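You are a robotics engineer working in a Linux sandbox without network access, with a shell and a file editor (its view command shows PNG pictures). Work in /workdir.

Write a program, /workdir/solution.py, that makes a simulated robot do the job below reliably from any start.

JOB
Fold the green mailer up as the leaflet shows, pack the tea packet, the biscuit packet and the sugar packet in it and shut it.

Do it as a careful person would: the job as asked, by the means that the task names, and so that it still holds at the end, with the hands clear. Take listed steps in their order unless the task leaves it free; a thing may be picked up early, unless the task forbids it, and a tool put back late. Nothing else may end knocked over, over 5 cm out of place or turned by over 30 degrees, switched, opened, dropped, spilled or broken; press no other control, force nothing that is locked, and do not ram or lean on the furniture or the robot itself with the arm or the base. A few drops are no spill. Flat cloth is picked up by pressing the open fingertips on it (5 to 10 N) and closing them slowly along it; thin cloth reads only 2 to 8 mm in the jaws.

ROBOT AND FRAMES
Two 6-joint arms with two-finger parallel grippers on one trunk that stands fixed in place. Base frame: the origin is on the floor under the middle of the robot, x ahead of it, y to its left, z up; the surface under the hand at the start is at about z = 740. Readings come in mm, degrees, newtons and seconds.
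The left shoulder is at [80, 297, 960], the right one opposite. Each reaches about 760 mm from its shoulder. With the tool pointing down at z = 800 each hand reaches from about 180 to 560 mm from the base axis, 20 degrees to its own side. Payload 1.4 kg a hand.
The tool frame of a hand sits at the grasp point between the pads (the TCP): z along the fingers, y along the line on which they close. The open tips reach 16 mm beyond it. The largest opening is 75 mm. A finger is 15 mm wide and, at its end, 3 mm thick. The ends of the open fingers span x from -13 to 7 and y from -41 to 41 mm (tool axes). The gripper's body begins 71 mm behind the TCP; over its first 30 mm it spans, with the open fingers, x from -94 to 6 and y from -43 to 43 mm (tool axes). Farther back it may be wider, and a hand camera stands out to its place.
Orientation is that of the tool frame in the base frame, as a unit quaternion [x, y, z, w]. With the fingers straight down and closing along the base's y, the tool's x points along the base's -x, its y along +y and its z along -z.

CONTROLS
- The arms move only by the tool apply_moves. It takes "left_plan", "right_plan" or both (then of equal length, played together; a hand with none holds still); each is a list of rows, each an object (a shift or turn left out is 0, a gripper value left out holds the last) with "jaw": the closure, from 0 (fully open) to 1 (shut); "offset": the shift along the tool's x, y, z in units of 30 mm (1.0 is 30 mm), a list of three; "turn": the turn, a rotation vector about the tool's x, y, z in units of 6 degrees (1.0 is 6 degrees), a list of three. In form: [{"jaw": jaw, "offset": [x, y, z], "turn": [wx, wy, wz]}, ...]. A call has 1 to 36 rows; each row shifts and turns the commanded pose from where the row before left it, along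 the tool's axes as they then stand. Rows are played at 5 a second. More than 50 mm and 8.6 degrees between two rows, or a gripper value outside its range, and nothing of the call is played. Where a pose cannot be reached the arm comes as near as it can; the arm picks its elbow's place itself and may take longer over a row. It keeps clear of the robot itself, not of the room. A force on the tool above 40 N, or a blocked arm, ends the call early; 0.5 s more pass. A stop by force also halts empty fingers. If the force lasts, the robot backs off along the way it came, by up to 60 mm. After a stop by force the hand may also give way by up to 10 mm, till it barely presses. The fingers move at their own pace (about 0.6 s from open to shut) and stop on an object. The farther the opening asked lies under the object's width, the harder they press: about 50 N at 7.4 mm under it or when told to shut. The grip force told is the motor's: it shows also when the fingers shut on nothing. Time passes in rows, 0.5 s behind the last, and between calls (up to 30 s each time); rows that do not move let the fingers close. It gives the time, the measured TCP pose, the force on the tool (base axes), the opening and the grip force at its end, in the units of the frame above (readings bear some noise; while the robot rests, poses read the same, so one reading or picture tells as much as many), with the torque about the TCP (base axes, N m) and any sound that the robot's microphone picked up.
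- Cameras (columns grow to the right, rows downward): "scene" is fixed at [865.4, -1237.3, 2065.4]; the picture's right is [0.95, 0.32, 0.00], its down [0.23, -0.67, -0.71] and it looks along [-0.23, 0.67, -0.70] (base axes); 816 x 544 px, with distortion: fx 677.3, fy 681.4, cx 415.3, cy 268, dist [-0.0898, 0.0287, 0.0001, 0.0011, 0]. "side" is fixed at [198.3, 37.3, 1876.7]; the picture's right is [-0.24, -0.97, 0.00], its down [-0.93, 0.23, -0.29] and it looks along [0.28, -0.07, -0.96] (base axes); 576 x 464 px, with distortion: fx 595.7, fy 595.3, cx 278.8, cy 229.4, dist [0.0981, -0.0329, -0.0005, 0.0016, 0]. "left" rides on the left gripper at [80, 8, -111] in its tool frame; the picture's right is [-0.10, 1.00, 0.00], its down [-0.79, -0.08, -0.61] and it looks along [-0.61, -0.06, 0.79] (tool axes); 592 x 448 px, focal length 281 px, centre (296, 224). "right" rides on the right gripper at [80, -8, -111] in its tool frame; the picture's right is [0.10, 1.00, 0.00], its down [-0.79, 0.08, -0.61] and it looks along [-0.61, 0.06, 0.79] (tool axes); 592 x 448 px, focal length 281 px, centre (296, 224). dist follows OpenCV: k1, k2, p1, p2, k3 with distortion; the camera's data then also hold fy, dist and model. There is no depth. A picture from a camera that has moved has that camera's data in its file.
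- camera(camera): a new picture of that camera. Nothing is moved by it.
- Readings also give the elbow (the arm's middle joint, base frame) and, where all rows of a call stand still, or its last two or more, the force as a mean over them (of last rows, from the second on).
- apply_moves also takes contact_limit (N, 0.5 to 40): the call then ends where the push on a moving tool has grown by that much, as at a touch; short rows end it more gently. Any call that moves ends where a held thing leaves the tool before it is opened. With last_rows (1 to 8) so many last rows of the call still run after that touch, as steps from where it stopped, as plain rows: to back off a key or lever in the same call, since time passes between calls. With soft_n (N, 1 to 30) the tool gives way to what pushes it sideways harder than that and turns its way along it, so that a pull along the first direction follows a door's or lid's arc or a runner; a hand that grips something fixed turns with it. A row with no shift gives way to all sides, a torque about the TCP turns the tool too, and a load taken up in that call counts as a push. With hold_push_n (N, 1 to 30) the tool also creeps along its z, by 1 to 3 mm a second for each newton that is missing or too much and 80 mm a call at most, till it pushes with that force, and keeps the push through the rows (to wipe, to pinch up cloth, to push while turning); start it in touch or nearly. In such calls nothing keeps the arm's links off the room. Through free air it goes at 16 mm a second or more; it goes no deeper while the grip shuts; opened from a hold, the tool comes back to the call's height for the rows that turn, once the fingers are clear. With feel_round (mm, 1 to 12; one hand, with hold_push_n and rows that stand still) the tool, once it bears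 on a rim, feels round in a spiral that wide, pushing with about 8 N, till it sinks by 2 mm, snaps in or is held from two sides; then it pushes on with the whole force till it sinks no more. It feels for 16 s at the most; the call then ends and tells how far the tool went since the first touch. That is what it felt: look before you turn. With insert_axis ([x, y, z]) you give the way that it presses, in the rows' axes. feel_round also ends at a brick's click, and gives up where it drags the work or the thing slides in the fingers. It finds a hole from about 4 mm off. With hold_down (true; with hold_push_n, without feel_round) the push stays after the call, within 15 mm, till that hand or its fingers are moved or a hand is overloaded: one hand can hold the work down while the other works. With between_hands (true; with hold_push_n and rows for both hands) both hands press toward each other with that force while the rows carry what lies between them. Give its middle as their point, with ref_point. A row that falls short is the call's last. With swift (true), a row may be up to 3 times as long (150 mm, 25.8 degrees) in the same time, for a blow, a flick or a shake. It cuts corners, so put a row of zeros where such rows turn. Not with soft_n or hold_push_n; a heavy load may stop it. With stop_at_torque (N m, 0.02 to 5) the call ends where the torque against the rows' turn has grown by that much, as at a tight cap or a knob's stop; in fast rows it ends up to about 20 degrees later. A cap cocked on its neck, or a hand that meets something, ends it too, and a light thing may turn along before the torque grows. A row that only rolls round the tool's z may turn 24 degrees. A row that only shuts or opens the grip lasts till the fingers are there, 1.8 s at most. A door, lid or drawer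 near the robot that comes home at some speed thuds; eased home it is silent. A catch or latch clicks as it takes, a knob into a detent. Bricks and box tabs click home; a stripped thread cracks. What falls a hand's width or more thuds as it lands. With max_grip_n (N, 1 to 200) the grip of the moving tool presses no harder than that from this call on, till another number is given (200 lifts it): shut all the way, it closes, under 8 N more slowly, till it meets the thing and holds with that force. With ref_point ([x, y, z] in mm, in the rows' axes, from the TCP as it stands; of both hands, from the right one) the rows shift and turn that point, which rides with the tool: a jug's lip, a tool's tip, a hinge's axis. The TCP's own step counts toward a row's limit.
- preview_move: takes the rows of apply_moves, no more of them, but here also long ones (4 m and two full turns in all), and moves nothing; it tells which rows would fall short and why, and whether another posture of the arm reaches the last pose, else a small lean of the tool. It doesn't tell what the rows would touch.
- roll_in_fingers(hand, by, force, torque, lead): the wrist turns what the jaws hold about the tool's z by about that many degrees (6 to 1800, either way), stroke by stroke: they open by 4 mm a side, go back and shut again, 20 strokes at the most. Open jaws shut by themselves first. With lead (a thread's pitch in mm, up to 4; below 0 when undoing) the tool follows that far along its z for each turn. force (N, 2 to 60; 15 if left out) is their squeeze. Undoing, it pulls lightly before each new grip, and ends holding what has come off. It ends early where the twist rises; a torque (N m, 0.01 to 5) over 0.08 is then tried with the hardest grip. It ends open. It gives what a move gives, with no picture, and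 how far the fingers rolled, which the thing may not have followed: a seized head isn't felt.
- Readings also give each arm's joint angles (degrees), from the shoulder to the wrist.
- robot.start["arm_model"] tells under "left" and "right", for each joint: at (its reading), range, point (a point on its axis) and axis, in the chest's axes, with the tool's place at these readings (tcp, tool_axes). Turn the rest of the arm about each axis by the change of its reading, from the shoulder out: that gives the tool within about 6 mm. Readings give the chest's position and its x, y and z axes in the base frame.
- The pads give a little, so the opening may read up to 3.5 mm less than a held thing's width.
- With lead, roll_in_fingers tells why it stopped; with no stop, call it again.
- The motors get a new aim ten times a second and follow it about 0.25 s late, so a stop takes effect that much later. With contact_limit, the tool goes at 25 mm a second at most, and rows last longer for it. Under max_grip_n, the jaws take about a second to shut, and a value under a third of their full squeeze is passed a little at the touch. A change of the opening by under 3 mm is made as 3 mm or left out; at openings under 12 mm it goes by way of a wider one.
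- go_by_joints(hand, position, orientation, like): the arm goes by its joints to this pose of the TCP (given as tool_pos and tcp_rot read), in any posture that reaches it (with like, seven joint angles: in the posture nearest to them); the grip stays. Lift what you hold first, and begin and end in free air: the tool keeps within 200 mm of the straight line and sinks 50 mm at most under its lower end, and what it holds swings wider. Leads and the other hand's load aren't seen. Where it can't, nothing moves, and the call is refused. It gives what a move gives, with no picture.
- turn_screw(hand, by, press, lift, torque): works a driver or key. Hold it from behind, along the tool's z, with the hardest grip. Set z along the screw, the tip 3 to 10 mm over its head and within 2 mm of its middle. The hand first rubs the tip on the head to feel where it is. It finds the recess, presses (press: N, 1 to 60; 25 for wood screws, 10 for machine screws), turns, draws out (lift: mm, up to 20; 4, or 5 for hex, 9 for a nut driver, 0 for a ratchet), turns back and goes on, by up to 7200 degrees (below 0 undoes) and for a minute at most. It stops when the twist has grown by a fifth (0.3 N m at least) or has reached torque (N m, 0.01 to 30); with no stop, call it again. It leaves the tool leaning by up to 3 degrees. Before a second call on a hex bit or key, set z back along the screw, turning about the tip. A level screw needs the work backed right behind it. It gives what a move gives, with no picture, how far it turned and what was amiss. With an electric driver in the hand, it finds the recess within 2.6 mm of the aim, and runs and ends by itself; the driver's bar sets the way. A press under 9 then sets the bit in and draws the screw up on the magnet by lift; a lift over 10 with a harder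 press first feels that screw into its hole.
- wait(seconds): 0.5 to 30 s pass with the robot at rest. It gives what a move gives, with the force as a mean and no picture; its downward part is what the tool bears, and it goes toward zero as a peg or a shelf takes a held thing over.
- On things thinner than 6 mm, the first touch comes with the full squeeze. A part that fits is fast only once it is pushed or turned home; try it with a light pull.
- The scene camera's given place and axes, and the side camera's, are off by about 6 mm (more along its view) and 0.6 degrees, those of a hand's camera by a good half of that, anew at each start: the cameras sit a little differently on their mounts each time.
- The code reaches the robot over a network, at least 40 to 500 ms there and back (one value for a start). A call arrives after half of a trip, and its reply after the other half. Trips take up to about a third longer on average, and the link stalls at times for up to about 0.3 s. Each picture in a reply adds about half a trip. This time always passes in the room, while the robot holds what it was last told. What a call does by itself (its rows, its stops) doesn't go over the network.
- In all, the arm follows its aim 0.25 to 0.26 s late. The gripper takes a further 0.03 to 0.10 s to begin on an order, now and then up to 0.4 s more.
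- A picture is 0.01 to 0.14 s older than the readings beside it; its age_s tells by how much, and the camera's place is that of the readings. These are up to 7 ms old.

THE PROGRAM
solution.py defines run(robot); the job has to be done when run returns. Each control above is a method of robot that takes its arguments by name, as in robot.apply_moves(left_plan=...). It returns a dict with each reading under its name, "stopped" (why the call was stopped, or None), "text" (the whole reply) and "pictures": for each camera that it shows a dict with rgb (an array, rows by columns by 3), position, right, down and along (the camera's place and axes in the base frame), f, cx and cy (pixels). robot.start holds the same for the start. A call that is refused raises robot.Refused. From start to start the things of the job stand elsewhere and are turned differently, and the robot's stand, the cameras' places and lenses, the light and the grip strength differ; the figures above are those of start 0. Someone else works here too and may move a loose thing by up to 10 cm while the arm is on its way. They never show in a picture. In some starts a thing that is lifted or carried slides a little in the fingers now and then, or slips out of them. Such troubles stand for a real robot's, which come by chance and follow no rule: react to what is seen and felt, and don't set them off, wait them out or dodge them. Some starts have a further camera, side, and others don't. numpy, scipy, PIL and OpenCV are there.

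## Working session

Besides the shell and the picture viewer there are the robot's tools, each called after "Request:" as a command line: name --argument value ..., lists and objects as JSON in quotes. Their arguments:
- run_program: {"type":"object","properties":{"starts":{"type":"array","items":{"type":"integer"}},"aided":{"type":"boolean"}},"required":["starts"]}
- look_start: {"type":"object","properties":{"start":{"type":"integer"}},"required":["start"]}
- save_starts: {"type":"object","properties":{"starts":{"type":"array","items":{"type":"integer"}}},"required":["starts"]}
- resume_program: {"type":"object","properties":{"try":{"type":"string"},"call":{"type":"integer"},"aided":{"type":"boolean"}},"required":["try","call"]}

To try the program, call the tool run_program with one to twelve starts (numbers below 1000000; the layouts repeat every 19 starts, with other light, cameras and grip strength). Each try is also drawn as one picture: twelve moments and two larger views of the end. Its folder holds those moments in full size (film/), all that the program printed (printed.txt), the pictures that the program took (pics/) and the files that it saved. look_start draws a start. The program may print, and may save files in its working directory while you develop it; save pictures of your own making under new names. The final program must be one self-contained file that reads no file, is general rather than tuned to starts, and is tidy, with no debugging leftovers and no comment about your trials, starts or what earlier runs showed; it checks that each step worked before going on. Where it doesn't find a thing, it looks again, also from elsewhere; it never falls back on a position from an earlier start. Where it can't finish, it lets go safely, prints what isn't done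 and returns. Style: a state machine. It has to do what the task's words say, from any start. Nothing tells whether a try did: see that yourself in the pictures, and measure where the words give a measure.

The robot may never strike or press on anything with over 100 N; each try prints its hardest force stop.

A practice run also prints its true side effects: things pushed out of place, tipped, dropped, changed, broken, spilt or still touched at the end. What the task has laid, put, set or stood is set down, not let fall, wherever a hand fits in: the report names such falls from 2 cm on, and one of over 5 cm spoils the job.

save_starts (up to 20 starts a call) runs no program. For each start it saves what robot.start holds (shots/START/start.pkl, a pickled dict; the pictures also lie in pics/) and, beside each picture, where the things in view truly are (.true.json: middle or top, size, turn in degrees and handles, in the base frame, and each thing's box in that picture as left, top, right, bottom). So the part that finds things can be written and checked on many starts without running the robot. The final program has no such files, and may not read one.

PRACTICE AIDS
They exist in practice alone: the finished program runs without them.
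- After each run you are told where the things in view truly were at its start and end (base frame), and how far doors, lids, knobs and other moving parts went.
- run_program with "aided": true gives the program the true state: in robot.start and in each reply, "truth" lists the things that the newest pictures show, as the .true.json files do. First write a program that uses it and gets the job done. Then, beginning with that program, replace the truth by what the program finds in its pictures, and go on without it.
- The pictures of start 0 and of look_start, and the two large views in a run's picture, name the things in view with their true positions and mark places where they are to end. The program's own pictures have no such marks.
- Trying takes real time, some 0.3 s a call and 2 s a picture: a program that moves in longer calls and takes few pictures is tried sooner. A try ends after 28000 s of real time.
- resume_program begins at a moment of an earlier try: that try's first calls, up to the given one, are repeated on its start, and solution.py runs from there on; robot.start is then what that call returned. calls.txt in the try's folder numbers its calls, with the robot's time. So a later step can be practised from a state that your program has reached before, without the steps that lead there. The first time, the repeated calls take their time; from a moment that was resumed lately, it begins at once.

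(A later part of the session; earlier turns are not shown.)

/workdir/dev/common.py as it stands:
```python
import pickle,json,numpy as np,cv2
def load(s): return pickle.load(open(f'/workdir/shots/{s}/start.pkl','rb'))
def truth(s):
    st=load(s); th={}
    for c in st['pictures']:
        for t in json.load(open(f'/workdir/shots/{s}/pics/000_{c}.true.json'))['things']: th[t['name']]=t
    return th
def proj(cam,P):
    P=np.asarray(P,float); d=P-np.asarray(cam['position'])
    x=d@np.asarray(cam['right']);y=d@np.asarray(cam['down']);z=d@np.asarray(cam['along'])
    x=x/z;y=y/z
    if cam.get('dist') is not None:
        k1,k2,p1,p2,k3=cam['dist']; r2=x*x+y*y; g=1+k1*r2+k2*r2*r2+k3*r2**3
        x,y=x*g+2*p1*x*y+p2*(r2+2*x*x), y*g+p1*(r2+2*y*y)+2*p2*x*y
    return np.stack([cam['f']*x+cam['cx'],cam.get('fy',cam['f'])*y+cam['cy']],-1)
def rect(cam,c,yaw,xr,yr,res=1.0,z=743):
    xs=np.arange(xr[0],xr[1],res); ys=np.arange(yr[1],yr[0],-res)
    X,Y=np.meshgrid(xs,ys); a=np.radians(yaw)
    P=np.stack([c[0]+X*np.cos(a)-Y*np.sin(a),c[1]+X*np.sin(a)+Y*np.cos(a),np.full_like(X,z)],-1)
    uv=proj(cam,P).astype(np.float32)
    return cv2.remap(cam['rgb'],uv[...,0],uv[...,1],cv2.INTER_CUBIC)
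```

```bash
cd /workdir; ls -R runs | head -50; cut -c1-260 runs/002_start0/printed.txt; cut -c1-200 runs/002_start0/calls.txt | head -5
```

```text
runs:
002_start0

runs/002_start0:
calls.txt
film
film.png
pics
printed.txt
solution.py

runs/002_start0/film:
00_0s.png
01_6s.png
02_6s.png
03_11s.png
04_17s.png
05_17s.png
06_23s.png
07_23s.png
08_29s.png
09_31s.png
10_31s.png
11_31s.png

runs/002_start0/pics:
000_left.json
000_left.png
000_right.json
000_right.png
000_scene.json
000_scene.png
000_side.json
000_side.png
028_right.json
028_right.png
033_right.json
033_right.png
034_scene.json
034_scene.png
/workdir/runs/002_start0 ['.link', 'solution.py', 'printed.txt', 'pics']
start 0.0 [269.6, -32.2, 949.8] [-0.008, 1.0, 0.002, 0.002] [1.3, 0.0, 0.3] 75.0 None ['scene', 'right', 'left', 'side'] 0.0
zero 0.8 [269.5, -32.1, 949.8] [-0.009, 1.0, 0.002, 0.002] [-0.6, 0.4, -0.4] 75.0 None [] 0.9
zero 1.6 [269.5, -32.1, 949.8] [-0.009, 1.0, 0.002, 0.002] [0.0, 0.5, -0.7] 75.0 None [] 1.5
t: 1.6
left_tool_pos: [336.2, 258.6, 974.2]
left_tcp_rot: [0.001, 1.0, -0.004, 0.001]
left_force: [-0.7, -0.2, 1.0]
left_mean force: [-0.04, 0.1, -0.3]
left_torque: [0.02, -0.04, 0.04]
left_grip_width: 75.0
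left_grasp_force: 0.1
left_joint angles: [7.1, 10.9, 0.0, 93.9, 75.0, 89.5, 7.0]
left_elbow: [128.8, 290.9, 1219.2]
right_tool_pos: [269.5, -32.1, 949.8]
right_tcp_rot: [-0.009, 1.0, 0.002, 0.002]
right_force: [0.0, 0.5, -0.7]
right_mean force: [-0.11, -0.43, -0.31]
right_torque: [-0.01, 0.0, 0.0]
right_grip_width: 75.0
right_grasp_force: 0.0
right_joint angles: [46.6, 21.4, 0.0, 85.9, 72.4, 90.0, 45.7]
right_elbow: [140.1, -215.0, 1205.8]
right joints allow a turn about the tool's z of: [70.0, -170.0]
chest position: [0.1, 0.1, 960.0]
chest axes: [[1.0, 0.0, 0.0], [0.0, 1.0, 0.0], [0.0, 0.0, 1.0]]
dict_keys(['stopped', 'text', 't', 'left_tool_pos', 'left_tcp_rot', 'left_force', 'left_mean force', 'left_torque', 'left_grip_width', 'left_grasp_force', 'left_joint angles', 'left_elbow', 'right_tool_pos', 'right_tcp_rot', 'right_force', 'right_mean force', 
x+90 2.9 [361.9, -25.5, 953.7] [0.0, 1.0, 0.015, 0.019] [-2.6, -3.2, -1.1] 0.0 None [] 2.4
zero 3.7 [357.4, -29.7, 954.0] [-0.004, 1.0, 0.007, 0.01] [-4.4, -2.9, -2.9] 0.0 None [] 3.0
down90 4.9 [355.2, -30.4, 871.7] [-0.006, 1.0, 0.0, 0.001] [0.0, -0.1, -0.3] 0.0 None [] 4.0
zero 5.7 [359.7, -26.8, 870.4] [-0.006, 1.0, 0.007, 0.01] [-0.1, 0.0, 1.4] 0.0 None [] 4.6
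down3 6.5 [361.0, -26.0, 869.8] [-0.005, 1.0, 0.009, 0.012] [-0.5, 0.9, 1.0] 0.0 None [] 6.8
down3 7.3 [360.6, -26.0, 867.0] [-0.005, 1.0, 0.009, 0.013] [-0.3, 0.7, 1.4] 0.0 None [] 7.4
down3 8.1 [360.9, -26.0, 865.0] [-0.005, 1.0, 0.01, 0.013] [0.5, 0.1, 0.9] 0.0 None [] 8.1
down3 9.0 [360.9, -25.9, 861.8] [-0.006, 1.0, 0.01, 0.013] [0.0, 0.9, 1.1] 0.0 None [] 8.8
up3 9.8 [361.0, -25.9, 861.8] [-0.005, 1.0, 0.01, 0.013] [-1.1, 0.9, 1.0] 0.0 None [] 9.4
up3 10.6 [360.9, -26.1, 861.8] [-0.005, 1.0, 0.01, 0.013] [-0.7, -0.8, 0.5] 0.0 None [] 10.1
up3 11.4 [360.8, -26.6, 861.9] [-0.005, 1.0, 0.009, 0.012] [-0.8, -0.8, 0.5] 0.0 None [] 10.7
up3 12.2 [360.0, -27.3, 862.2] [-0.005, 1.0, 0.008, 0.01] [-1.7, -0.4, -1.3] 0.0 None [] 12.1
y3 13.0 [358.8, -27.8, 862.5] [-0.006, 1.0, 0.006, 0.009] [-4.2, -2.2, -0.7] 0.0 None [] 12.9
y3 13.8 [360.1, -25.4, 865.0] [-0.007, 1.0, 0.008, 0.011] [-3.4, -2.7, 0.2] 0.0 None [] 13.5
y3 14.6 [361.1, -23.3, 864.9] [-0.008, 1.0, 0.009, 0.011] [-4.9, -3.5, -0.7] 0.0 None [] 14.2
y3 15.4 [361.9, -22.0, 864.4] [-0.008, 1.0, 0.008, 0.011] [-3.7, -3.6, -0.5] 0.0 None [] 14.8
y-3 16.2 [362.0, -22.2, 864.5] [-0.008, 1.0, 0.008, 0.01] [-1.4, -1.6, 0.5] 0.0 None [] 15.5
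y-3 17.1 [363.0, -22.7, 864.6] [-0.007, 1.0, 0.008, 0.011] [1.3, 0.8, 0.6] 0.0 None [] 16.1
y-3 17.9 [362.6, -24.0, 863.8] [-0.006, 1.0, 0.007, 0.01] [2.3, 1.0, 0.9] 0.0 None [] 17.6
y-3 18.7 [359.9, -27.4, 860.8] [-0.006, 1.0, 0.003, 0.004] [1.9, 2.4, 0.5] 0.0 None [] 18.2
zero20 23.3 [359.8, -27.9, 860.6] [-0.005, 1.0, 0.003, 0.004] [1.7, 1.7, 0.1] 0.0 None [] 20.9
dict_keys(['stopped', 'text', 'taken', 'truth', 'pictures']) taken
right hand would fall short: row 1 (row 1: joint 4 at its end (1 is at the shoulder); short by 204.0 mm and 0.0 degrees; no clear posture reaches the last pose from here)
touch 29.4 [363.2, -22.7, 760.9] [-0.006, 1.0, 0.009, 0.012] [0.4, -0.1, 2.8] 0.0 stopped in row 21 (right hand): the force on the tool changed by as much as was asked; the commanded pose now lies on the row's line, as far along as the tool got [] 28.1
t: 29.4
left_tool_pos: [336.1, 258.7, 974.2]
left_tcp_rot: [0.001, 1.0, -0.004, 0.001]
left_force: [-0.2, -0.1, 0.1]
left_torque: [0.01, 0.03, -0.03]
left_grip_width: 75.0
left_grasp_force: 0.0
left_joint angles: [7.1, 10.9, 0.0, 94.0, 75.0, 89.5, 7.0]
left_elbow: [128.8, 290.9, 1219.2]
right_tool_pos: [363.2, -22.7, 760.9]
right_tcp_rot: [-0.006, 1.0, 0.009, 0.012]
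right_force: [0.4, -0.1, 2.8]
right_torque: [0.03, -0.05, -0.04]
right_grip_width: 0.0
right_grasp_force: 38.3
right_joint angles: [38.7, 49.5, 0.0, 85.0, 43.7, 90.1, 37.9]
right_elbow: [232.2, -162.0, 1131.0]
right joints allow a turn about the tool's z of: [80.0, -160.0]
chest position: [0.1, 0.1, 960.0]
chest axes: [[1.0, 0.0, 0.0], [0.0, 1.0, 0.0], [0.0, 0.0, 1.0]]
stopped in row 21 (right hand): the force on the tool changed by as much as was asked; the commanded pose now lies on the row's line, as far along as the tool got
wait 31.0 [363.2, -22.7, 761.0] [-0.006, 1.0, 0.009, 0.012] [0.9, 0.4, 0.8] 0.0 None [] 30.9
[{'name': 'green mailer', 'centre': [449.0, 50.0, 741.0], 'size': [186.0, 118.0, 3.0], 'yaw': -57.0, 'tilt': 0, 'foot_top_z': [740.0, 743.0]}, {'name': 'tea packet', 'centre': [373.0, 398.0, 748.0], 'size': [92.0, 54.0, 17.0], 'yaw': -24.0, 'tilt': 0, 'foot_to
1 0.8 s apply_moves
2 1.6 s apply_moves
3 2.9 s apply_moves
4 3.7 s apply_moves
5 4.9 s apply_moves
```

```bash
cd /workdir; python3 -c "
from PIL import Image
a=Image.open('runs/002_start0/pics/033_right.png').resize((1184,896),Image.BICUBIC)
b=Image.open('runs/002_start0/pics/034_scene.png').crop((300,150,500,350)).resize((800,800),Image.BICUBIC)
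W=Image.new('RGB',(1984,896));W.paste(a,(0,0));W.paste(b,(1184,0));W.save('tmp/a.png')
print(Image.open('runs/002_start0/film.png').size,Image.open('runs/002_start0/film/11_31s.png').size)
"
```

```text
(1280, 1000) (640, 400)
```

View /workdir/tmp/a.png

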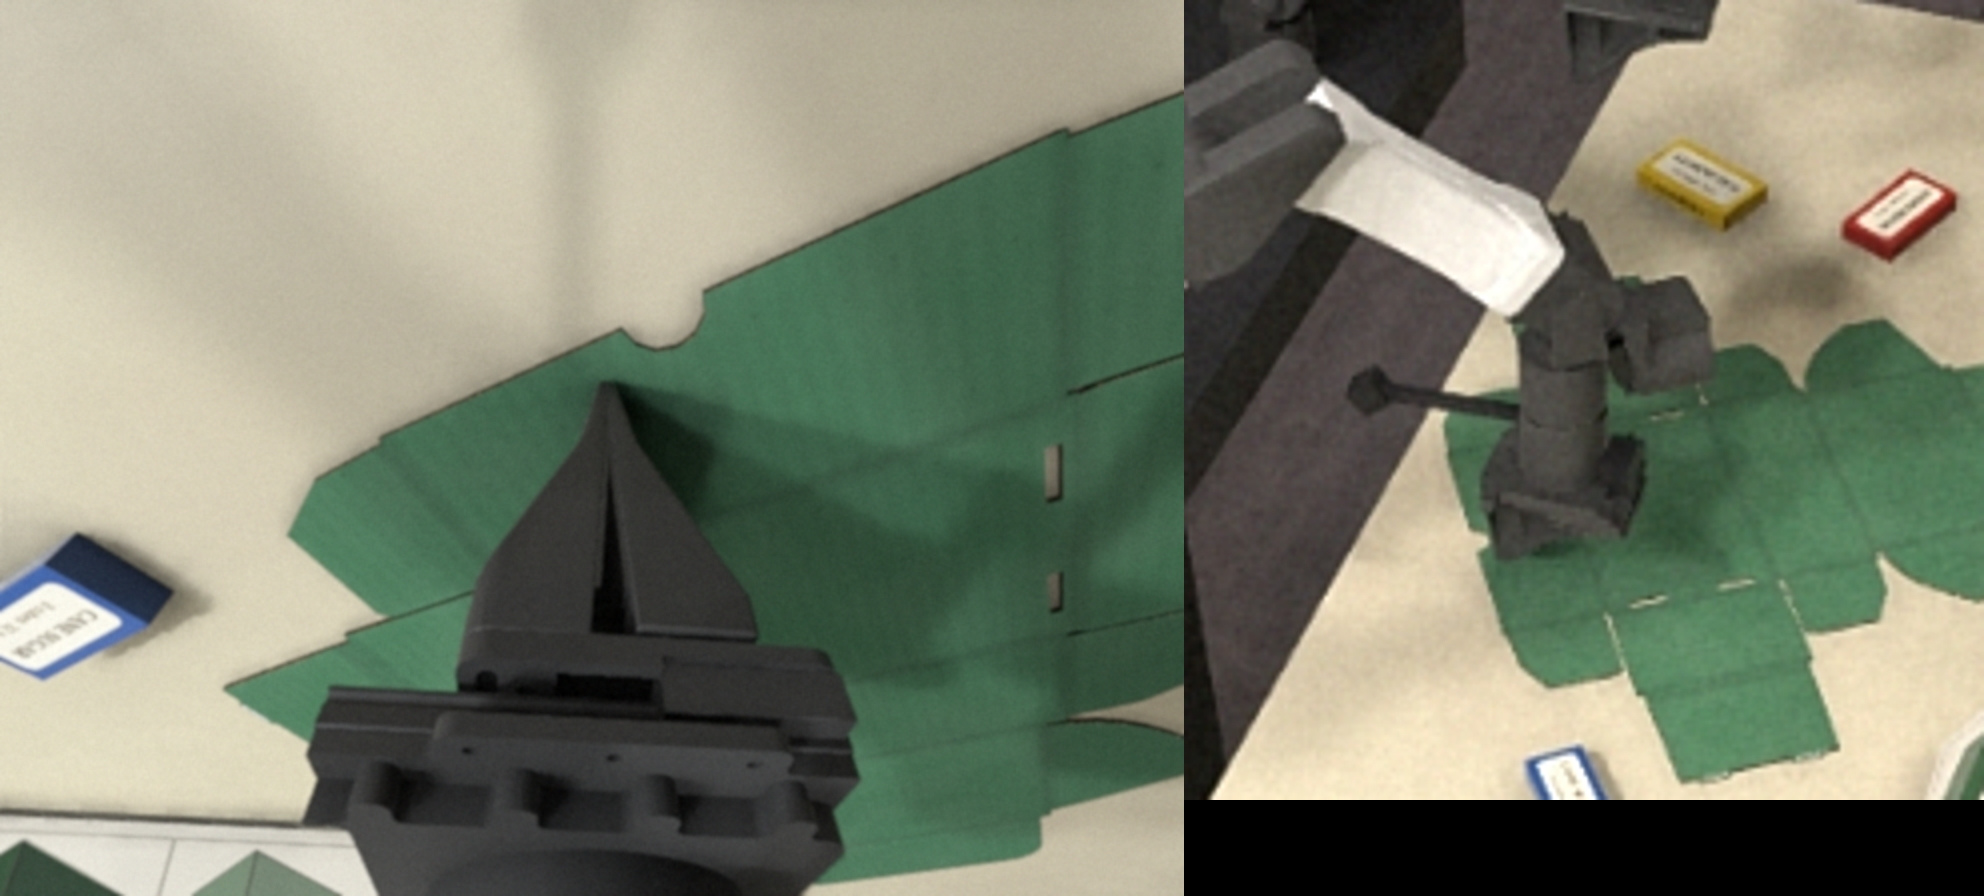

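View /workdir/runs/002_start0/film.png

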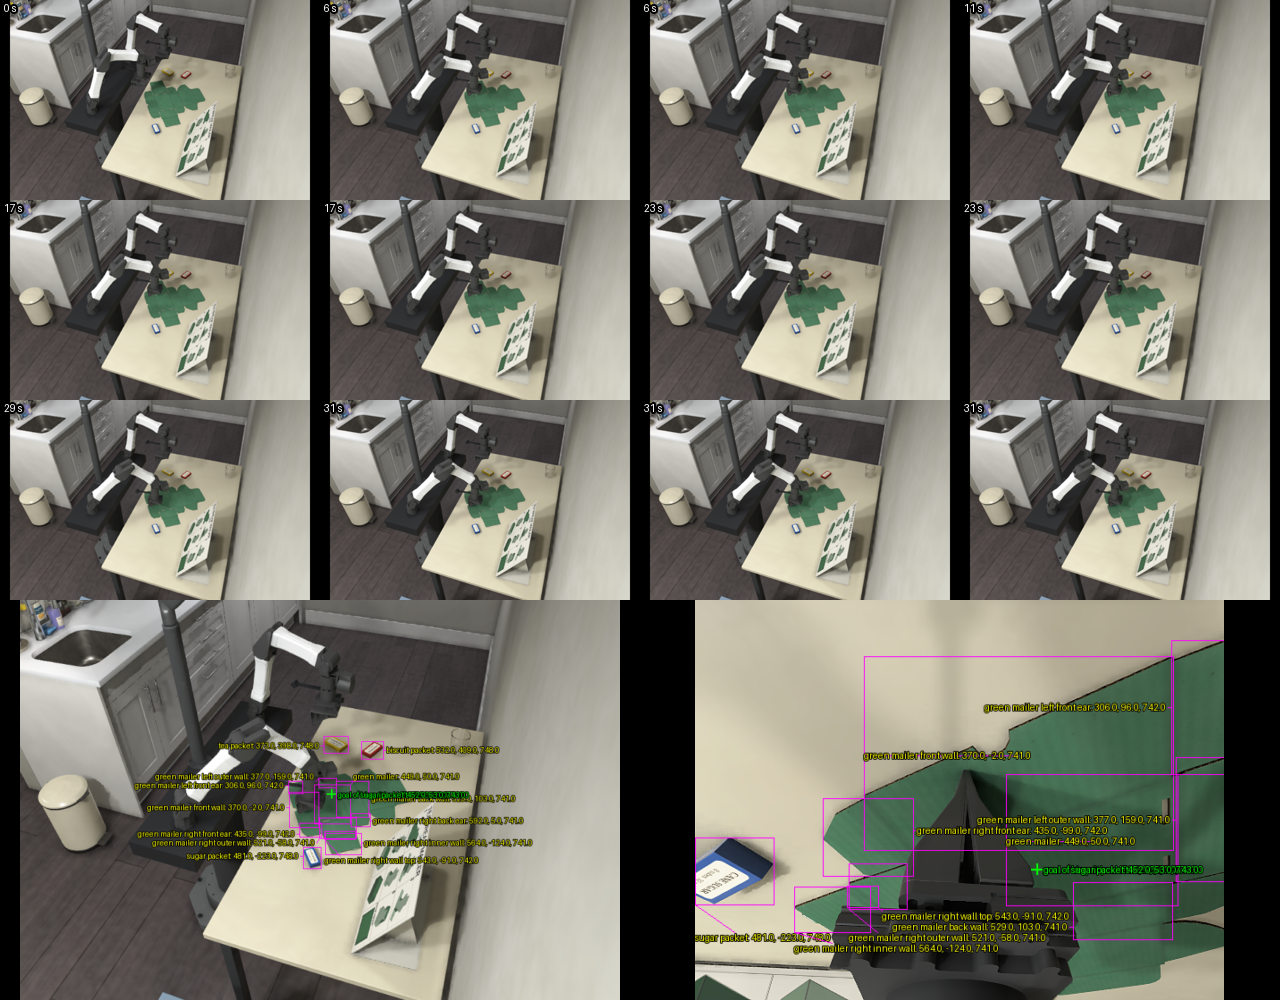

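```bash
cd /workdir; python3 - <<'E'
import sys; sys.path.insert(0,'dev')
from common import *
from PIL import Image
tiles=[]
for s in range(19):
    st=load(s)
    # view: up = +x, left = +y
    im=rect(st['pictures']['scene'],(0,0),-90,(-750,750),(0,1150),4.0,z=740).copy()
    f=lambda x,y:(int((750-y)/4),int((1150-x)/4))
    for x in range(0,1200,100): cv2.line(im,f(x,750),f(x,720),(255,0,0),1); cv2.line(im,f(x,-750),f(x,-720),(255,0,0),1)
    for sy in (300,-300):
        cv2.circle(im,f(60,sy),int(490/4),(255,0,255),1)
    cv2.line(im,f(200,750),f(200,-750),(0,255,255),1)
    cv2.putText(im,str(s),(5,20),0,0.7,(255,255,0),2)
    tiles.append(im)
tiles.append(np.zeros_like(tiles[0]))
Image.fromarray(np.vstack([np.hstack(tiles[i:i+5]) for i in range(0,20,5)])).save('tmp/a.png')
E
```

```text
(no output)
```

View /workdir/tmp/a.png

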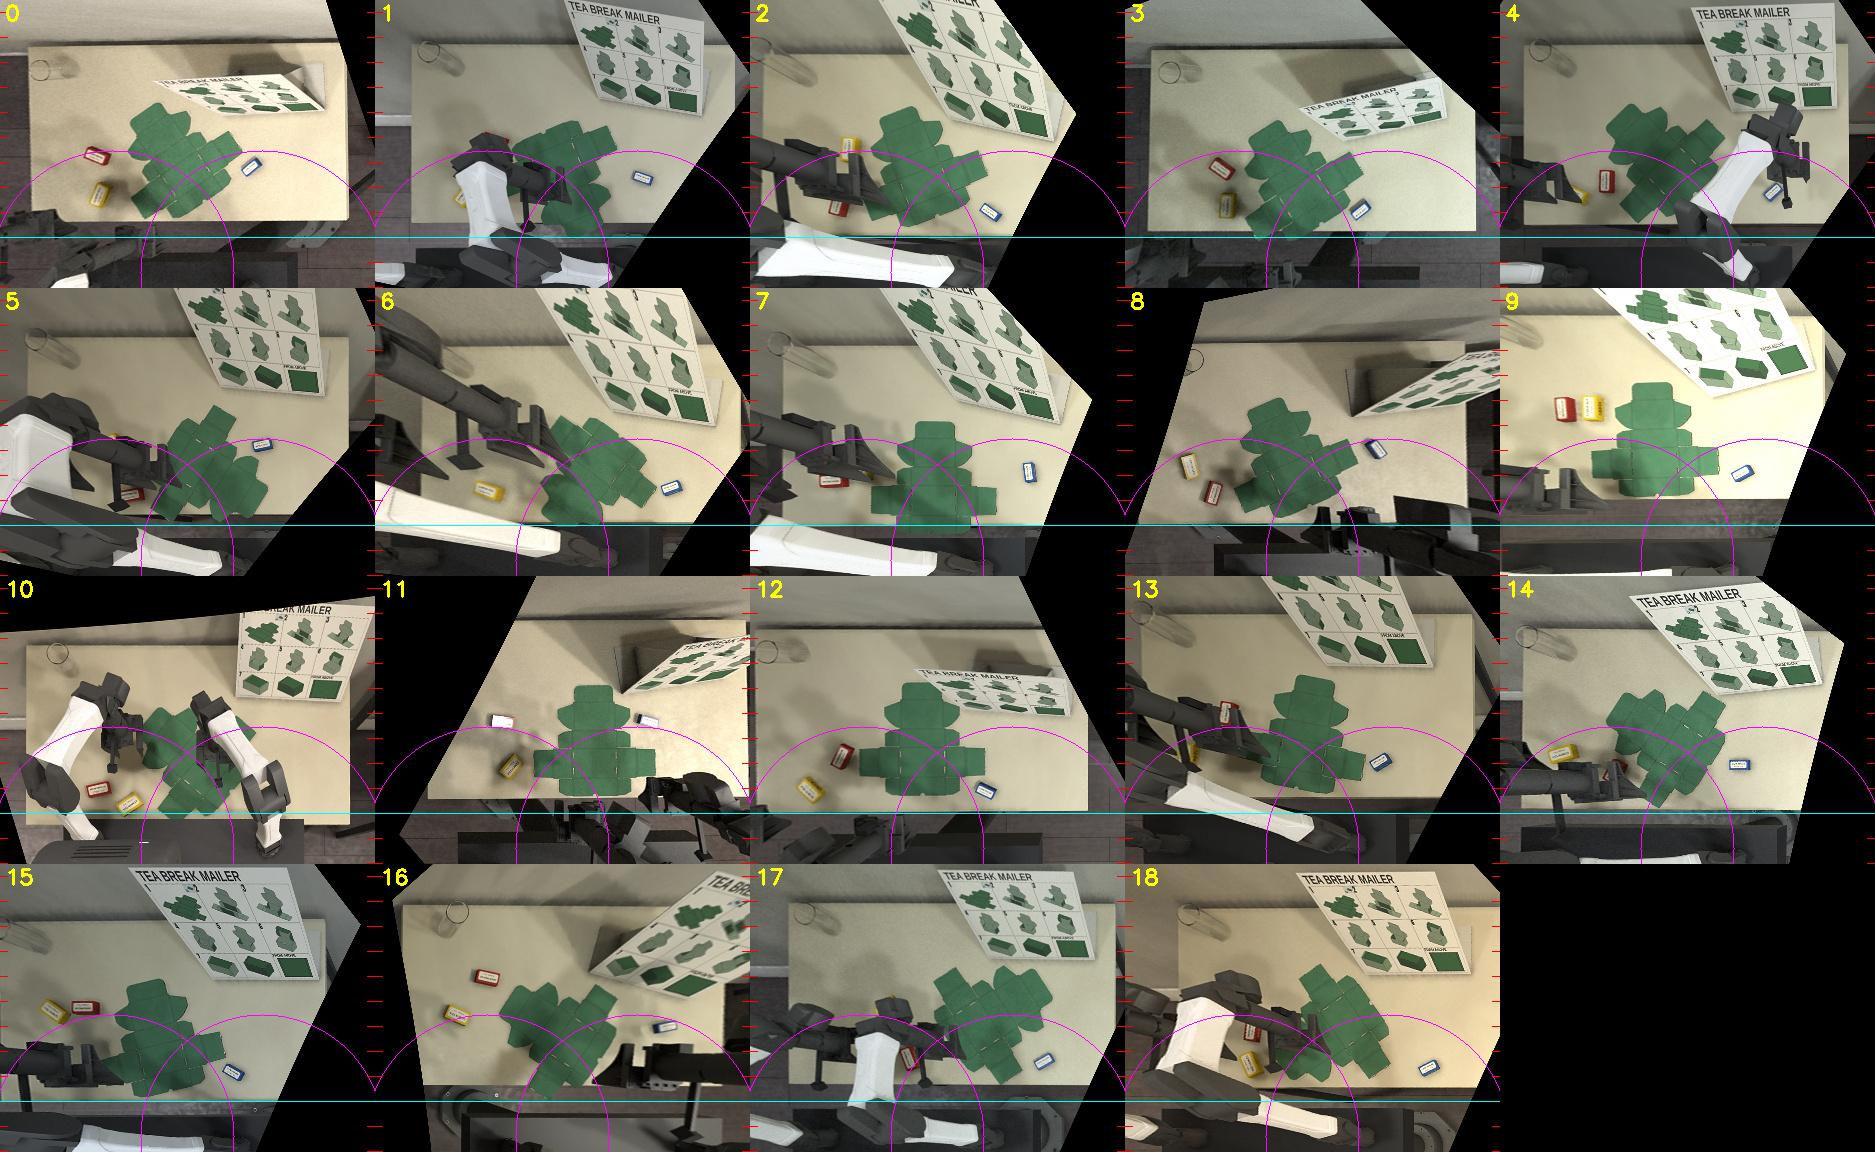

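```bash
cd /workdir; cat > dev/kin.py <<'E'
import numpy as np
from scipy.spatial.transform import Rotation as Rot
SIDE={'left':1,'right':-1}
UPPER,FORE,FORE_OFF,WRIST,TOOL_Z,TOOL_X=264.0,252.3,np.radians(13.75),73.9,166.4,44.0
LO=np.array([-148,-88,2,-88,2,-118.]);HI=np.array([173,118,175,88,178,118.])
def unit(v): v=np.asarray(v,float); return v/np.linalg.norm(v)
def rotv(v): return Rot.from_rotvec(v).as_matrix()
def rx(d): return rotv([np.radians(d),0,0])
def ry(d): return rotv([0,np.radians(d),0])
def rz(d): return rotv([0,0,np.radians(d)])
def fk(hand,q,links=False):
    s=SIDE[hand]
    A=rz(-s*q[0]); p=np.array([60.,300.*s,960.])+A@[20,0,0]; pts=[p]
    B=A@ry(q[1]); p=p+B@[0,0,UPPER]; pts.append(p)
    B=B@ry(q[2]); p=p+B@[-FORE*np.sin(FORE_OFF),0,FORE*np.cos(FORE_OFF)]; pts.append(p)
    B=B@ry(q[3]); p=p+B@[0,0,WRIST]; pts.append(p)
    R=B@rx(-s*(q[4]-90))@rz(-s*q[5]); p=p+R@[TOOL_X,0,TOOL_Z]
    return (p,R,pts,B) if links else (p,R)
def ik(hand,p,R):
    s=SIDE[hand]
    W=p-R@[TOOL_X,0,TOOL_Z]-[60.,300.*s,960.]
    az=np.arctan2(W[1],W[0]); M=rotv([0,0,-az])@R; z=M[:,2]
    phi=np.arctan2(z[0],z[2])%(2*np.pi); b=-np.arcsin(np.clip(z[1],-1,1))
    N=(rotv([0,phi,0])@rotv([b,0,0])).T@M; roll=np.arctan2(N[1,0],N[0,0])
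    r=np.hypot(W[0],W[1])-20-WRIST*np.sin(phi); h=W[2]-WRIST*np.cos(phi)
    c=(r*r+h*h-UPPER**2-FORE**2)/(2*UPPER*FORE)
    e=np.arccos(np.clip(c,-1,1))
    q2=np.arctan2(r,h)-np.arctan2(FORE*np.sin(e),UPPER+FORE*np.cos(e)); q4=e+FORE_OFF
    q=np.degrees([-s*az,q2,q4,phi-q2-q4,np.pi/2-s*b,-s*roll])
    margin=min((q-LO).min(),(HI-q).min(),np.degrees(e)-15 if c<1 else -15-100*(c-1))
    return q,margin
def q6(r,hand): return np.delete(np.array(r[hand+'_joint angles'],float),2)
def pose(r,hand): return np.array(r[hand+'_tool_pos'],float),Rot.from_quat(r[hand+'_tcp_rot']).as_matrix()
E
python3 - <<'E'
import sys; sys.path.insert(0,'dev')
from common import *; from kin import *
np.set_printoptions(precision=2,suppress=True,linewidth=200)
for s in [0,1,4,8,16]:
    st=load(s)
    for h in SIDE:
        p,R=pose(st,h); q=np.delete(st['arm_model'][h]['at'],2); p2,R2=fk(h,q)
        print(s,h,p2-p,np.degrees(Rot.from_matrix(R2@R.T).as_rotvec()),ik(h,p,R)[0]-q, R.T@(st['pictures'][h]['position']-p), st['pictures'][h]['f'])
E
```

```text
0 left [ 0.14 -0.18 -0.04] [-0.02 -0.01 -0.02] [-0.02 -0.03  0.02  0.01  0.02 -0.  ] [  80.69    8.15 -111.33] 280.9
0 right [ 0.02 -0.16 -0.08] [-0.01  0.08  0.01] [ 0.04 -0.04  0.02 -0.05  0.05  0.05] [  80.49   -7.46 -111.46] 280.9
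1 left [-0.03 -0.03 -0.01] [-0.06 -0.1  -0.02] [ 0.04  0.05 -0.05  0.04  0.11  0.06] [  80.73    8.51 -111.27] 280.9
1 right [ 0.13  0.12 -0.16] [-0.06 -0.02  0.05] [-0.04 -0.06  0.05 -0.   -0.06  0.01] [  80.03   -7.4  -111.14] 280.9
4 left [ 0.11 -0.16  0.04] [-0.01 -0.01 -0.04] [-0.03 -0.02  0.03 -0.    0.    0.01] [  79.73    7.87 -111.39] 280.9
4 right [-0.02 -0.23 -0.08] [-0.01  0.01  0.02] [ 0.02 -0.02  0.01  0.01 -0.01  0.04] [  80.04   -8.23 -111.09] 280.9
8 left [ 0.13 -0.17  0.  ] [-0.03 -0.05 -0.02] [-0.02  0.01 -0.01  0.04  0.02 -0.  ] [  79.94    8.11 -111.45] 280.9
8 right [ 0.14  0.06 -0.1 ] [ 0.07 -0.04  0.06] [ 0.01  0.04 -0.06  0.11  0.02  0.07] [  79.96   -8.26 -111.16] 280.9
16 left [ 0.24 -0.01 -0.02] [-0.04 -0.04  0.03] [ 0.03  0.01 -0.01  0.06  0.02  0.01] [  80.18    8.58 -111.36] 280.9
16 right [-0.04 -0.11 -0.2 ] [-0.02 -0.1  -0.01] [ 0.03  0.08 -0.15  0.16  0.04  0.02] [  80.07   -7.7  -111.02] 280.9
```

```bash
cd /workdir; cat > dev/lib.py <<'E'
import numpy as np, time, pickle, re
from kin import *
np.set_printoptions(precision=1,suppress=True,linewidth=200)
DOWN=np.diag([-1.,1,-1])
def ang(Ra,Rb): return np.degrees(np.linalg.norm(Rot.from_matrix(Ra.T@Rb).as_rotvec()))
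class Bot:
    def __init__(s,robot,state=None):
        s.robot=robot; s.r=robot.start; s.truth=robot.start.get('truth'); s.n=0; s.log=[]; s.T0=time.time()
        s.cmd={}
        if state is None:
            for h in SIDE: s.cmd[h]=pose(s.r,h)
        else:
            s.cmd=state['cmd']; s.n=state['n']; s.r=state['r']
    def save(s,name):
        pickle.dump(dict(cmd=s.cmd,n=s.n,r={k:v for k,v in s.r.items() if k!='pictures'}),open(f'state_{name}.pkl','wb')); print('SAVED',name,'call',s.n)
        pickle.dump(s.log,open('log.pkl','wb'))
    def interp(s,h,way,step=30,turn=8):
        out=[];p,R=s.cmd[h]
        for p2,R2 in way:
            v=Rot.from_matrix(R.T@R2).as_rotvec()
            n=max(1,int(np.ceil(max(np.linalg.norm(p2-p)/step,np.degrees(np.linalg.norm(v))/turn))))
            out+=[(p+(p2-p)*k/n,R@rotv(v*k/n)) for k in range(1,n+1)]; p,R=p2,R2
        return out
    def move(s,left=None,right=None,jaw={},step=30,turn=8,hold=0,tag='',**kw):
        paths={h:s.interp(h,w,step,turn) for h,w in (('left',left),('right',right)) if w is not None}
        for h in jaw: paths.setdefault(h,[s.cmd[h]])
        for h in paths:
            if not paths[h]: paths[h]=[s.cmd[h]]
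            m=min(ik(h,*x)[1] for x in paths[h])
            if m<0: print('IK!',h,m,tag)
        n=max(len(v) for v in paths.values())+hold
        for h in paths: paths[h]+= [paths[h][-1]]*(n-len(paths[h]))
        for i in range(0,n,36):
            args={};prev=dict(s.cmd)
            for h in paths:
                rows=[];p,R=s.cmd[h]
                for p2,R2 in paths[h][i:i+36]:
                    row={'offset':(R.T@(p2-p)/30).tolist(),'turn':(np.degrees(Rot.from_matrix(R.T@R2).as_rotvec())/6).tolist()}
                    if h in jaw: row['jaw']=jaw[h]
                    rows.append(row);p,R=p2,R2
                args[h+'_plan']=rows; s.cmd[h]=(p,R)
            s.r=s.robot.apply_moves(**args,**kw); s.n+=1
            if s.r['stopped']:
                m=re.search(r'row (\d+)',s.r['stopped']); k=int(m.group(1))-1 if m else 0
                for h in paths:
                    seq=[prev[h]]+paths[h][i:i+36]; a,b=seq[k],seq[k+1]; d=b[0]-a[0]; pm=pose(s.r,h)[0]
                    u=(pm-a[0])@d/(d@d) if d@d>1e-6 else 0
                    s.cmd[h]=(a[0]+u*d,a[1]@rotv(np.clip(u,0,1)*Rot.from_matrix(a[1].T@b[1]).as_rotvec()))
                break
        for h in paths: s.show(h,tag)
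        return s.r
    def show(s,h,tag):
        p,R=pose(s.r,h); qc=ik(h,*s.cmd[h])[0]; q=q6(s.r,h)
        s.log.append((s.n,h,tag,qc,q,s.r[h+'_force'],s.r[h+'_torque']))
        extra=[l for l in s.r['text'].split('\n') if not re.match(r'(t:|left_|right_|chest|left joints|right joints)',l)]
        print(f"{s.n} t{s.r['t']:.0f} {tag} {h[0]} p{p} e{p-s.cmd[h][0]} dq{q-qc} F{np.array(s.r[h+'_force'])} w{s.r[h+'_grip_width']}",' | '.join(extra)[:110])
    def pic(s,cam,name=None):
        r=s.robot.camera(camera=cam); s.n+=1; s.truth=r.get('truth',s.truth); p=r['pictures'][cam]
        if name: pickle.dump(dict(pic=p,r={k:v for k,v in s.r.items() if k!='pictures'},truth=s.truth),open(f'{name}.pkl','wb'))
        return p
    def angles(s,fresh=True):
        if fresh: s.r=s.robot.wait(seconds=0.5); s.n+=1; s.truth=s.r.get('truth',s.truth)
        b=[t for t in s.truth if t['name']=='green mailer']
        print('    ANG',(b[0]['centre'],b[0]['yaw'],b[0]['tilt']) if b else '',{''.join(w[0] for w in t['name'].split()[2:]):t['now'] for t in s.truth if 'now' in t})
    def box(s):
        t=[t for t in s.truth if t['name']=='green mailer'][0]
        return np.array([t['centre'][0],t['centre'][1],740.]),rz(t['yaw'])
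def at(P,R,tp=(-3,0,16)): return (np.asarray(P,float)-R@np.asarray(tp,float),R)
E
cat > solution.py <<'E'
import sys; sys.path.insert(0,'/workdir/dev')
from lib import *
def run(robot):
    b=Bot(robot); c,B=b.box(); W=lambda x,y,z:c+B@[x,y,z]
    RL=rx(-20)@DOWN; RR=rx(25)@DOWN; LOWF=(-3,-37.5,16)
    b.move(left=[at(W(-20,0,100),RL)],right=[at(W(268,0,100),RR,LOWF)],jaw={'left':1,'right':0},tag='above')
    b.pic('left','l0');b.pic('right','r0')
    b.move(left=[at(W(-20,0,20),RL)],right=[at(W(268,0,20),RR,LOWF)],tag='near')
    for z in (10,0,-10,-20): b.move(left=[at(W(-20,0,z),RL)],tag=f'z{z}',step=10)
    for z in (10,5,0,-5,-10): b.move(right=[at(W(268,0,z),RR,LOWF)],tag=f'z{z}',step=10)
    b.pic('right','r1'); b.pic('left','l1')
    for x in (258,248,243,238,233):
        b.move(right=[at(W(x,0,-6),RR,LOWF)],tag=f'x{x}',step=5)
    b.pic('right','r2'); b.angles(False); b.save('a')
    for a in (3,6,10,15,20,30):
        b.move(right=[at(W(93+140*np.cos(np.radians(a)),0,140*np.sin(np.radians(a))),RR,LOWF)],tag=f'a{a}',step=5); b.angles()
    b.pic('right','r3'); b.pic('left','l3'); b.pic('scene','s3'); b.save('b')
E
```

```text
(no output)
```

Request:
run_program --starts '[12]' --aided true

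```text
start 12: the program ran to its end; ended at 31 s after 36 calls; force stops 0; side effects: tp box is still touched; picture: runs/003_start12/film.png
truly, at the start (base frame, mm): green mailer middle [408.0, 50.0, 741.0], turned -90.0 degrees; tea packet middle [303.0, 476.0, 748.0], turned 45.0 degrees; green mailer inside top [412.0, 50.0, 743.0], turned -90.0 degrees; biscuit packet middle [433.0, 354.0, 748.0], turned -27.0 degrees; sugar packet middle [297.0, -202.0, 748.0], turned -116.0 degrees; green mailer right front ear middle [314.0, -67.0, 741.0], turned to -0.0 degrees (shut 90.0, open 0.0); green mailer front wall middle [313.0, 49.0, 741.0], turned to -0.0 degrees (shut 90.0, open 0.0); green mailer right outer wall middle [408.0, -80.0, 741.0], turned to -0.0 degrees (shut 90.0, open 0.0); green mailer left inner wall middle [407.0, 259.0, 741.0], turned to 0.0 degrees (shut 90.0, open 0.0); green mailer right wall top middle [408.0, -120.0, 741.0], turned to 0.0 degrees (shut 90.0, open 0.0); green mailer left wall top middle [407.0, 220.0, 741.0], turned to 0.0 degrees (shut 90.0, open 0.0); green mailer left front ear middle [313.0, 166.0, 741.0], turned to -0.0 degrees (shut 90.0, open 0.0); green mailer right inner wall middle [408.0, -159.0, 741.0], turned to 0.0 degrees (shut 90.0, open 0.0); green mailer left outer wall middle [407.0, 180.0, 741.0], turned to -0.0 degrees (shut 90.0, open 0.0); green mailer right back ear middle [502.0, -66.0, 741.0], turned to 0.0 degrees (shut 90.0, open 0.0); green mailer back wall middle [503.0, 50.0, 741.0], turned to -0.0 degrees (shut 90.0, open 0.0)
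truly, at the end (base frame, mm): green mailer middle [408.0, 49.0, 741.0], turned -90.0 degrees; tea packet middle [303.0, 476.0, 748.0], turned 45.0 degrees; green mailer inside top [412.0, 49.0, 743.0], turned -90.0 degrees; biscuit packet middle [433.0, 354.0, 748.0], turned -27.0 degrees; sugar packet middle [297.0, -202.0, 748.0], turned -116.0 degrees; green mailer right inner wall middle [408.0, -160.0, 741.0], turned to 0.0 degrees (shut 90.0, open 0.0); green mailer right wall top middle [408.0, -121.0, 741.0], turned to -0.0 degrees (shut 90.0, open 0.0); green mailer back wall middle [503.0, 49.0, 741.0], turned to 0.0 degrees (shut 90.0, open 0.0); green mailer left outer wall middle [407.0, 179.0, 741.0], turned to 0.0 degrees (shut 90.0, open 0.0); green mailer right outer wall middle [408.0, -81.0, 741.0], turned to 0.0 degrees (shut 90.0, open 0.0); green mailer front wall middle [313.0, 49.0, 741.0], turned to 0.0 degrees (shut 90.0, open 0.0); green mailer left back ear middle [502.0, 166.0, 741.0], turned to 0.0 degrees (shut 90.0, open 0.0); green mailer left front ear middle [313.0, 165.0, 741.0], turned to 0.0 degrees (shut 90.0, open 0.0); green mailer right front ear middle [314.0, -68.0, 742.0], turned to 0.0 degrees (shut 90.0, open 0.0); green mailer left wall top middle [407.0, 219.0, 741.0], turned to -0.0 degrees (shut 90.0, open 0.0); green mailer right back ear middle [502.0, -67.0, 742.0], turned to 0.0 degrees (shut 90.0, open 0.0)
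truly, parts that move: green mailer right front ear turns from 90 (shut) to 0 (open) degrees: -0 at the start, -0 to -0 on the way, 0 at the end; green mailer front wall turns from 90 (shut) to 0 (open) degrees: -0 at the start, -0 to -0 on the way, 0 at the end; green mailer right outer wall turns from 90 (shut) to 0 (open) degrees: -0 at the start, -0 to -0 on the way, 0 at the end; green mailer left inner wall turns from 90 (shut) to 0 (open) degrees: 0 at the start, 0 to 0 on the way, 0 at the end; green mailer right wall top turns from 90 (shut) to 0 (open) degrees: 0 at the start, 0 to 0 on the way, -0 at the end; green mailer left wall top turns from 90 (shut) to 0 (open) degrees: 0 at the start, 0 to 0 on the way, -0 at the end; green mailer left front ear turns from 90 (shut) to 0 (open) degrees: -0 at the start, -0 to -0 on the way, 0 at the end; green mailer right inner wall turns from 90 (shut) to 0 (open) degrees: 0 at the start, 0 to 0 on the way, 0 at the end
e[ 4.5 -8.   6.7] dq[-0.9 -1.1 -0.5  1.1  0.9 -0.9] F[ 0.4 -3.   5.5] w75.1 
17 t14 x248 r p[ 409.5 -187.6  770.8] e[  4.5 -16.8   6.5] dq[-1.8 -1.2 -0.4  1.7  1.7 -1.7] F[ 2.8 -4.5  7.3] w75.1 
18 t15 x243 r p[ 409.8 -186.9  770.1] e[  4.8 -21.1   5.8] dq[-2.1 -1.2 -0.3  1.8  2.5 -1.8] F[ 1.  -6.1  8.7] w75.1 
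19 t16 x238 r p[ 410.  -185.4  769.3] e[  5.  -24.6   5. ] dq[-2.2 -1.4 -0.3  2.1  3.6 -1.9] F[ 0.4 -7.8 10.1] w75.1 
20 t17 x233 r p[ 409.7 -185.1  768.8] e[  4.7 -29.3   4.5] dq[-2.6 -1.5 -0.1  2.4  4.3 -2.2] F[-0.4 -6.8  9.6] w75.1 
    ANG ([408.0, 49.0, 741.0], -90.0, 0) {'riw': -0.0, 'rwt': -0.0, 'bw': 0.0, 'low': 0.0, 'fw': 0.0, 'row': 0.0, 'lbe': 0.0, 'lfe': 0.0, 'lwt': -0.0, 'rbe': 0.0, 'rfe': 0.0}
SAVED a call 21
22 t18 a3 r p[ 403.6 -163.   773.2] e[-1.4 -7.4 -4.5] dq[-0.2  0.2  0.2  0.2  1.9 -1.1] F[ 1.6 -1.3  0.9] w75.1 
    ANG ([408.0, 49.0, 741.0], -90.0, 0) {'riw': -0.0, 'rwt': -0.0, 'row': 0.0, 'bw': 0.0, 'low': 0.0, 'fw': 0.0, 'lbe': 0.0, 'lfe': 0.0, 'rfe': 0.0, 'lwt': -0.0, 'rbe': 0.0}
24 t20 a6 r p[ 403.5 -162.7  773.8] e[ -1.5  -7.7 -11.2] dq[-0.3  1.1  0.5 -0.9  1.8 -1. ] F[ 2.2 -0.4 -0.9] w75.1 
    ANG ([408.0, 49.0, 741.0], -90.0, 0) {'riw': -0.0, 'rwt': -0.0, 'row': 0.0, 'bw': 0.0, 'low': 0.0, 'fw': 0.0, 'lbe': 0.0, 'lfe': 0.0, 'rfe': 0.0, 'lwt': -0.0, 'rbe': 0.0}
26 t22 a10 r p[ 399.5 -161.2  779.1] e[ -5.5  -7.6 -15.6] dq[-0.5  1.8  1.  -1.1  1.1 -0.8] F[-0.4 -0.2 -2. ] w75.1 
    ANG ([408.0, 49.0, 741.0], -90.0, 0) {'riw': -0.0, 'rwt': -0.0, 'row': 0.0, 'bw': 0.0, 'low': 0.0, 'fw': 0.0, 'lbe': 0.0, 'rfe': 0.0, 'lfe': 0.0, 'lwt': -0.0, 'rbe': 0.0}
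28 t25 a15 r p[ 399.7 -158.5  791. ] e[ -5.3  -7.5 -15.6] dq[-0.4  1.8  1.  -1.   1.1 -0.8] F[ 0.7 -1.4 -1.7] w75.1 
    ANG ([408.0, 49.0, 741.0], -90.0, 0) {'riw': 0.0, 'rwt': -0.0, 'row': 0.0, 'bw': 0.0, 'low': 0.0, 'fw': 0.0, 'lbe': 0.0, 'rfe': 0.0, 'lfe': 0.0, 'lwt': -0.0, 'rbe': 0.0}
30 t27 a20 r p[ 400.3 -154.5  802.4] e[ -4.7  -7.2 -15.8] dq[-0.5  1.9  0.9 -1.   1.  -0.7] F[ 0.2 -0.8 -1.5] w75.1 
    ANG ([408.0, 49.0, 741.0], -90.0, 0) {'riw': 0.0, 'rwt': -0.0, 'bw': 0.0, 'row': 0.0, 'low': 0.0, 'fw': 0.0, 'lbe': 0.0, 'lfe': 0.0, 'rfe': 0.0, 'lwt': -0.0, 'rbe': 0.0}
32 t30 a30 r p[ 400.9 -144.4  823.3] e[ -4.1  -7.4 -17. ] dq[-0.5  1.8  1.1 -1.1  0.9 -0.8] F[ 0.1  0.6 -2.1] w75.1 
    ANG ([408.0, 49.0, 741.0], -90.0, 0) {'riw': 0.0, 'rwt': -0.0, 'bw': 0.0, 'low': 0.0, 'row': 0.0, 'fw': 0.0, 'lbe': 0.0, 'lfe': 0.0, 'rfe': 0.0, 'lwt': -0.0, 'rbe': 0.0}
SAVED b call 36
```

```bash
cd /workdir; head -20 runs/003_start12/printed.txt; cat > dev/mont.py <<'E'
import sys,pickle,glob,os,numpy as np
from PIL import Image,ImageDraw
def mont(run,names,cols=3,out='/workdir/tmp/a.png',sc=1.0):
    ims=[]
    for n in names:
        n,*crop=n.split(':')
        f=f'{run}/{n}.pkl'
        im=Image.fromarray(pickle.load(open(f,'rb'))['pic']['rgb']) if os.path.exists(f) else Image.open(glob.glob(f'{run}/pics/{n}*.png')[0])
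        if crop: im=im.crop(tuple(map(int,crop[0].split(','))))
        k=min(592*sc/im.width,448*sc/im.height); im=im.resize((int(im.width*k),int(im.height*k)),Image.BICUBIC)
        ImageDraw.Draw(im).text((4,4),n,fill=(255,0,0),font_size=16); ims.append(im)
    w,h=int(592*sc),int(448*sc); cols=min(cols,len(ims))
    W=Image.new('RGB',(w*cols,h*((len(ims)+cols-1)//cols)))
    for i,im in enumerate(ims): W.paste(im,(i%cols*w,i//cols*h))
    W.save(out)
if __name__=='__main__':
    run=sys.argv[1]; run=sorted(glob.glob('/workdir/runs/*'))[-1] if run=='.' else glob.glob(f'/workdir/runs/{run}*')[0]
    mont(run,sys.argv[2:],cols=int(os.environ.get('C',3)),sc=float(os.environ.get('S',1)))
E
python3 dev/mont.py . r0 r1 r2 l1 r3 s3:300,100,600,350
```

```text
1 t3 above l p[401.2  86.3 857. ] e[-3.8 10.8  2. ] dq[-0.6 -0.9  0.6  1.6  1.1 -1.5] F[-2.9  1.7 -0.1] w0.0 
1 t3 above r p[ 398.7 -192.   873. ] e[-6.3 -1.2  2.7] dq[ 0.3 -1.3  1.1  0.6  1.2  1. ] F[-3.4  0.2 -0.5] w75.1 
4 t4 near l p[407.4  80.1 782.4] e[2.4 4.6 7.4] dq[-0.4 -0.7 -1.   2.1  0.8 -0.5] F[0.9 0.5 1.1] w0.0 
4 t4 near r p[ 404.4 -191.6  796.8] e[-0.6 -0.8  6.5] dq[ 0.2 -0.8 -0.7  1.8  1.1  0.7] F[-0.2 -0.5  0.9] w75.1 
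5 t5 z10 l p[413.5  77.3 776. ] e[ 8.5  1.8 11. ] dq[-0.4 -1.2 -1.2  1.2  0.8 -0.4] F[0.3 0.3 1.1] w0.0 
6 t6 z0 l p[412.7  77.5 766.1] e[ 7.7  2.  11.1] dq[-0.3 -1.2 -1.1  1.4  0.8 -0.4] F[0.3 0.5 1.7] w0.0 
7 t7 z-10 l p[413.9  76.8 760.2] e[ 8.9  1.3 15.2] dq[-0.3 -1.8 -1.1  1.7  0.7 -0.4] F[0.7 1.4 2.8] w0.0 
8 t7 z-20 l p[414.1  76.8 759.2] e[ 9.1  1.3 24.2] dq[-0.4 -3.  -1.2  3.   0.6 -0.4] F[-0.9  3.4  9.6] w0.0 
9 t8 z10 r p[ 409.5 -191.4  788.2] e[ 4.5 -0.6  7.9] dq[ 0.2 -1.  -0.8  1.   1.1  0.6] F[0.7 0.  0.7] w75.1 
10 t9 z5 r p[ 409.9 -191.4  783.4] e[ 4.9 -0.6  8.1] dq[ 0.2 -1.1 -0.8  1.   1.1  0.5] F[-0.1  0.6  0.5] w75.1 
11 t10 z0 r p[ 409.8 -191.6  779.2] e[ 4.8 -0.8  8.9] dq[ 0.2 -1.4 -0.6  0.9  1.1  0.5] F[ 0.8 -0.1  0.9] w75.1 
12 t11 z-5 r p[ 409.5 -191.6  773.6] e[ 4.5 -0.8  8.3] dq[ 0.2 -1.3 -0.5  0.9  1.1  0.5] F[-0.5 -0.1  1.6] w75.1 
13 t12 z-10 r p[ 410.1 -191.5  770.7] e[ 5.1 -0.7 10.4] dq[ 0.2 -1.5 -0.6  1.2  1.   0.5] F[-0.5  0.2  4.8] w74.8 
16 t13 x258 r p[ 409.5 -188.8  771. ] e[ 4.5 -8.   6.7] dq[-0.9 -1.1 -0.5  1.1  0.9 -0.9] F[ 0.4 -3.   5.5] w75.1 
17 t14 x248 r p[ 409.5 -187.6  770.8] e[  4.5 -16.8   6.5] dq[-1.8 -1.2 -0.4  1.7  1.7 -1.7] F[ 2.8 -4.5  7.3] w75.1 
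18 t15 x243 r p[ 409.8 -186.9  770.1] e[  4.8 -21.1   5.8] dq[-2.1 -1.2 -0.3  1.8  2.5 -1.8] F[ 1.  -6.1  8.7] w75.1 
19 t16 x238 r p[ 410.  -185.4  769.3] e[  5.  -24.6   5. ] dq[-2.2 -1.4 -0.3  2.1  3.6 -1.9] F[ 0.4 -7.8 10.1] w75.1 
20 t17 x233 r p[ 409.7 -185.1  768.8] e[  4.7 -29.3   4.5] dq[-2.6 -1.5 -0.1  2.4  4.3 -2.2] F[-0.4 -6.8  9.6] w75.1 
    ANG ([408.0, 49.0, 741.0], -90.0, 0) {'riw': -0.0, 'rwt': -0.0, 'bw': 0.0, 'low': 0.0, 'fw': 0.0, 'row': 0.0, 'lbe': 0.0, 'lfe': 0.0, 'lwt': -0.0, 'rbe': 0.0, 'rfe': 0.0}
SAVED a call 21
```

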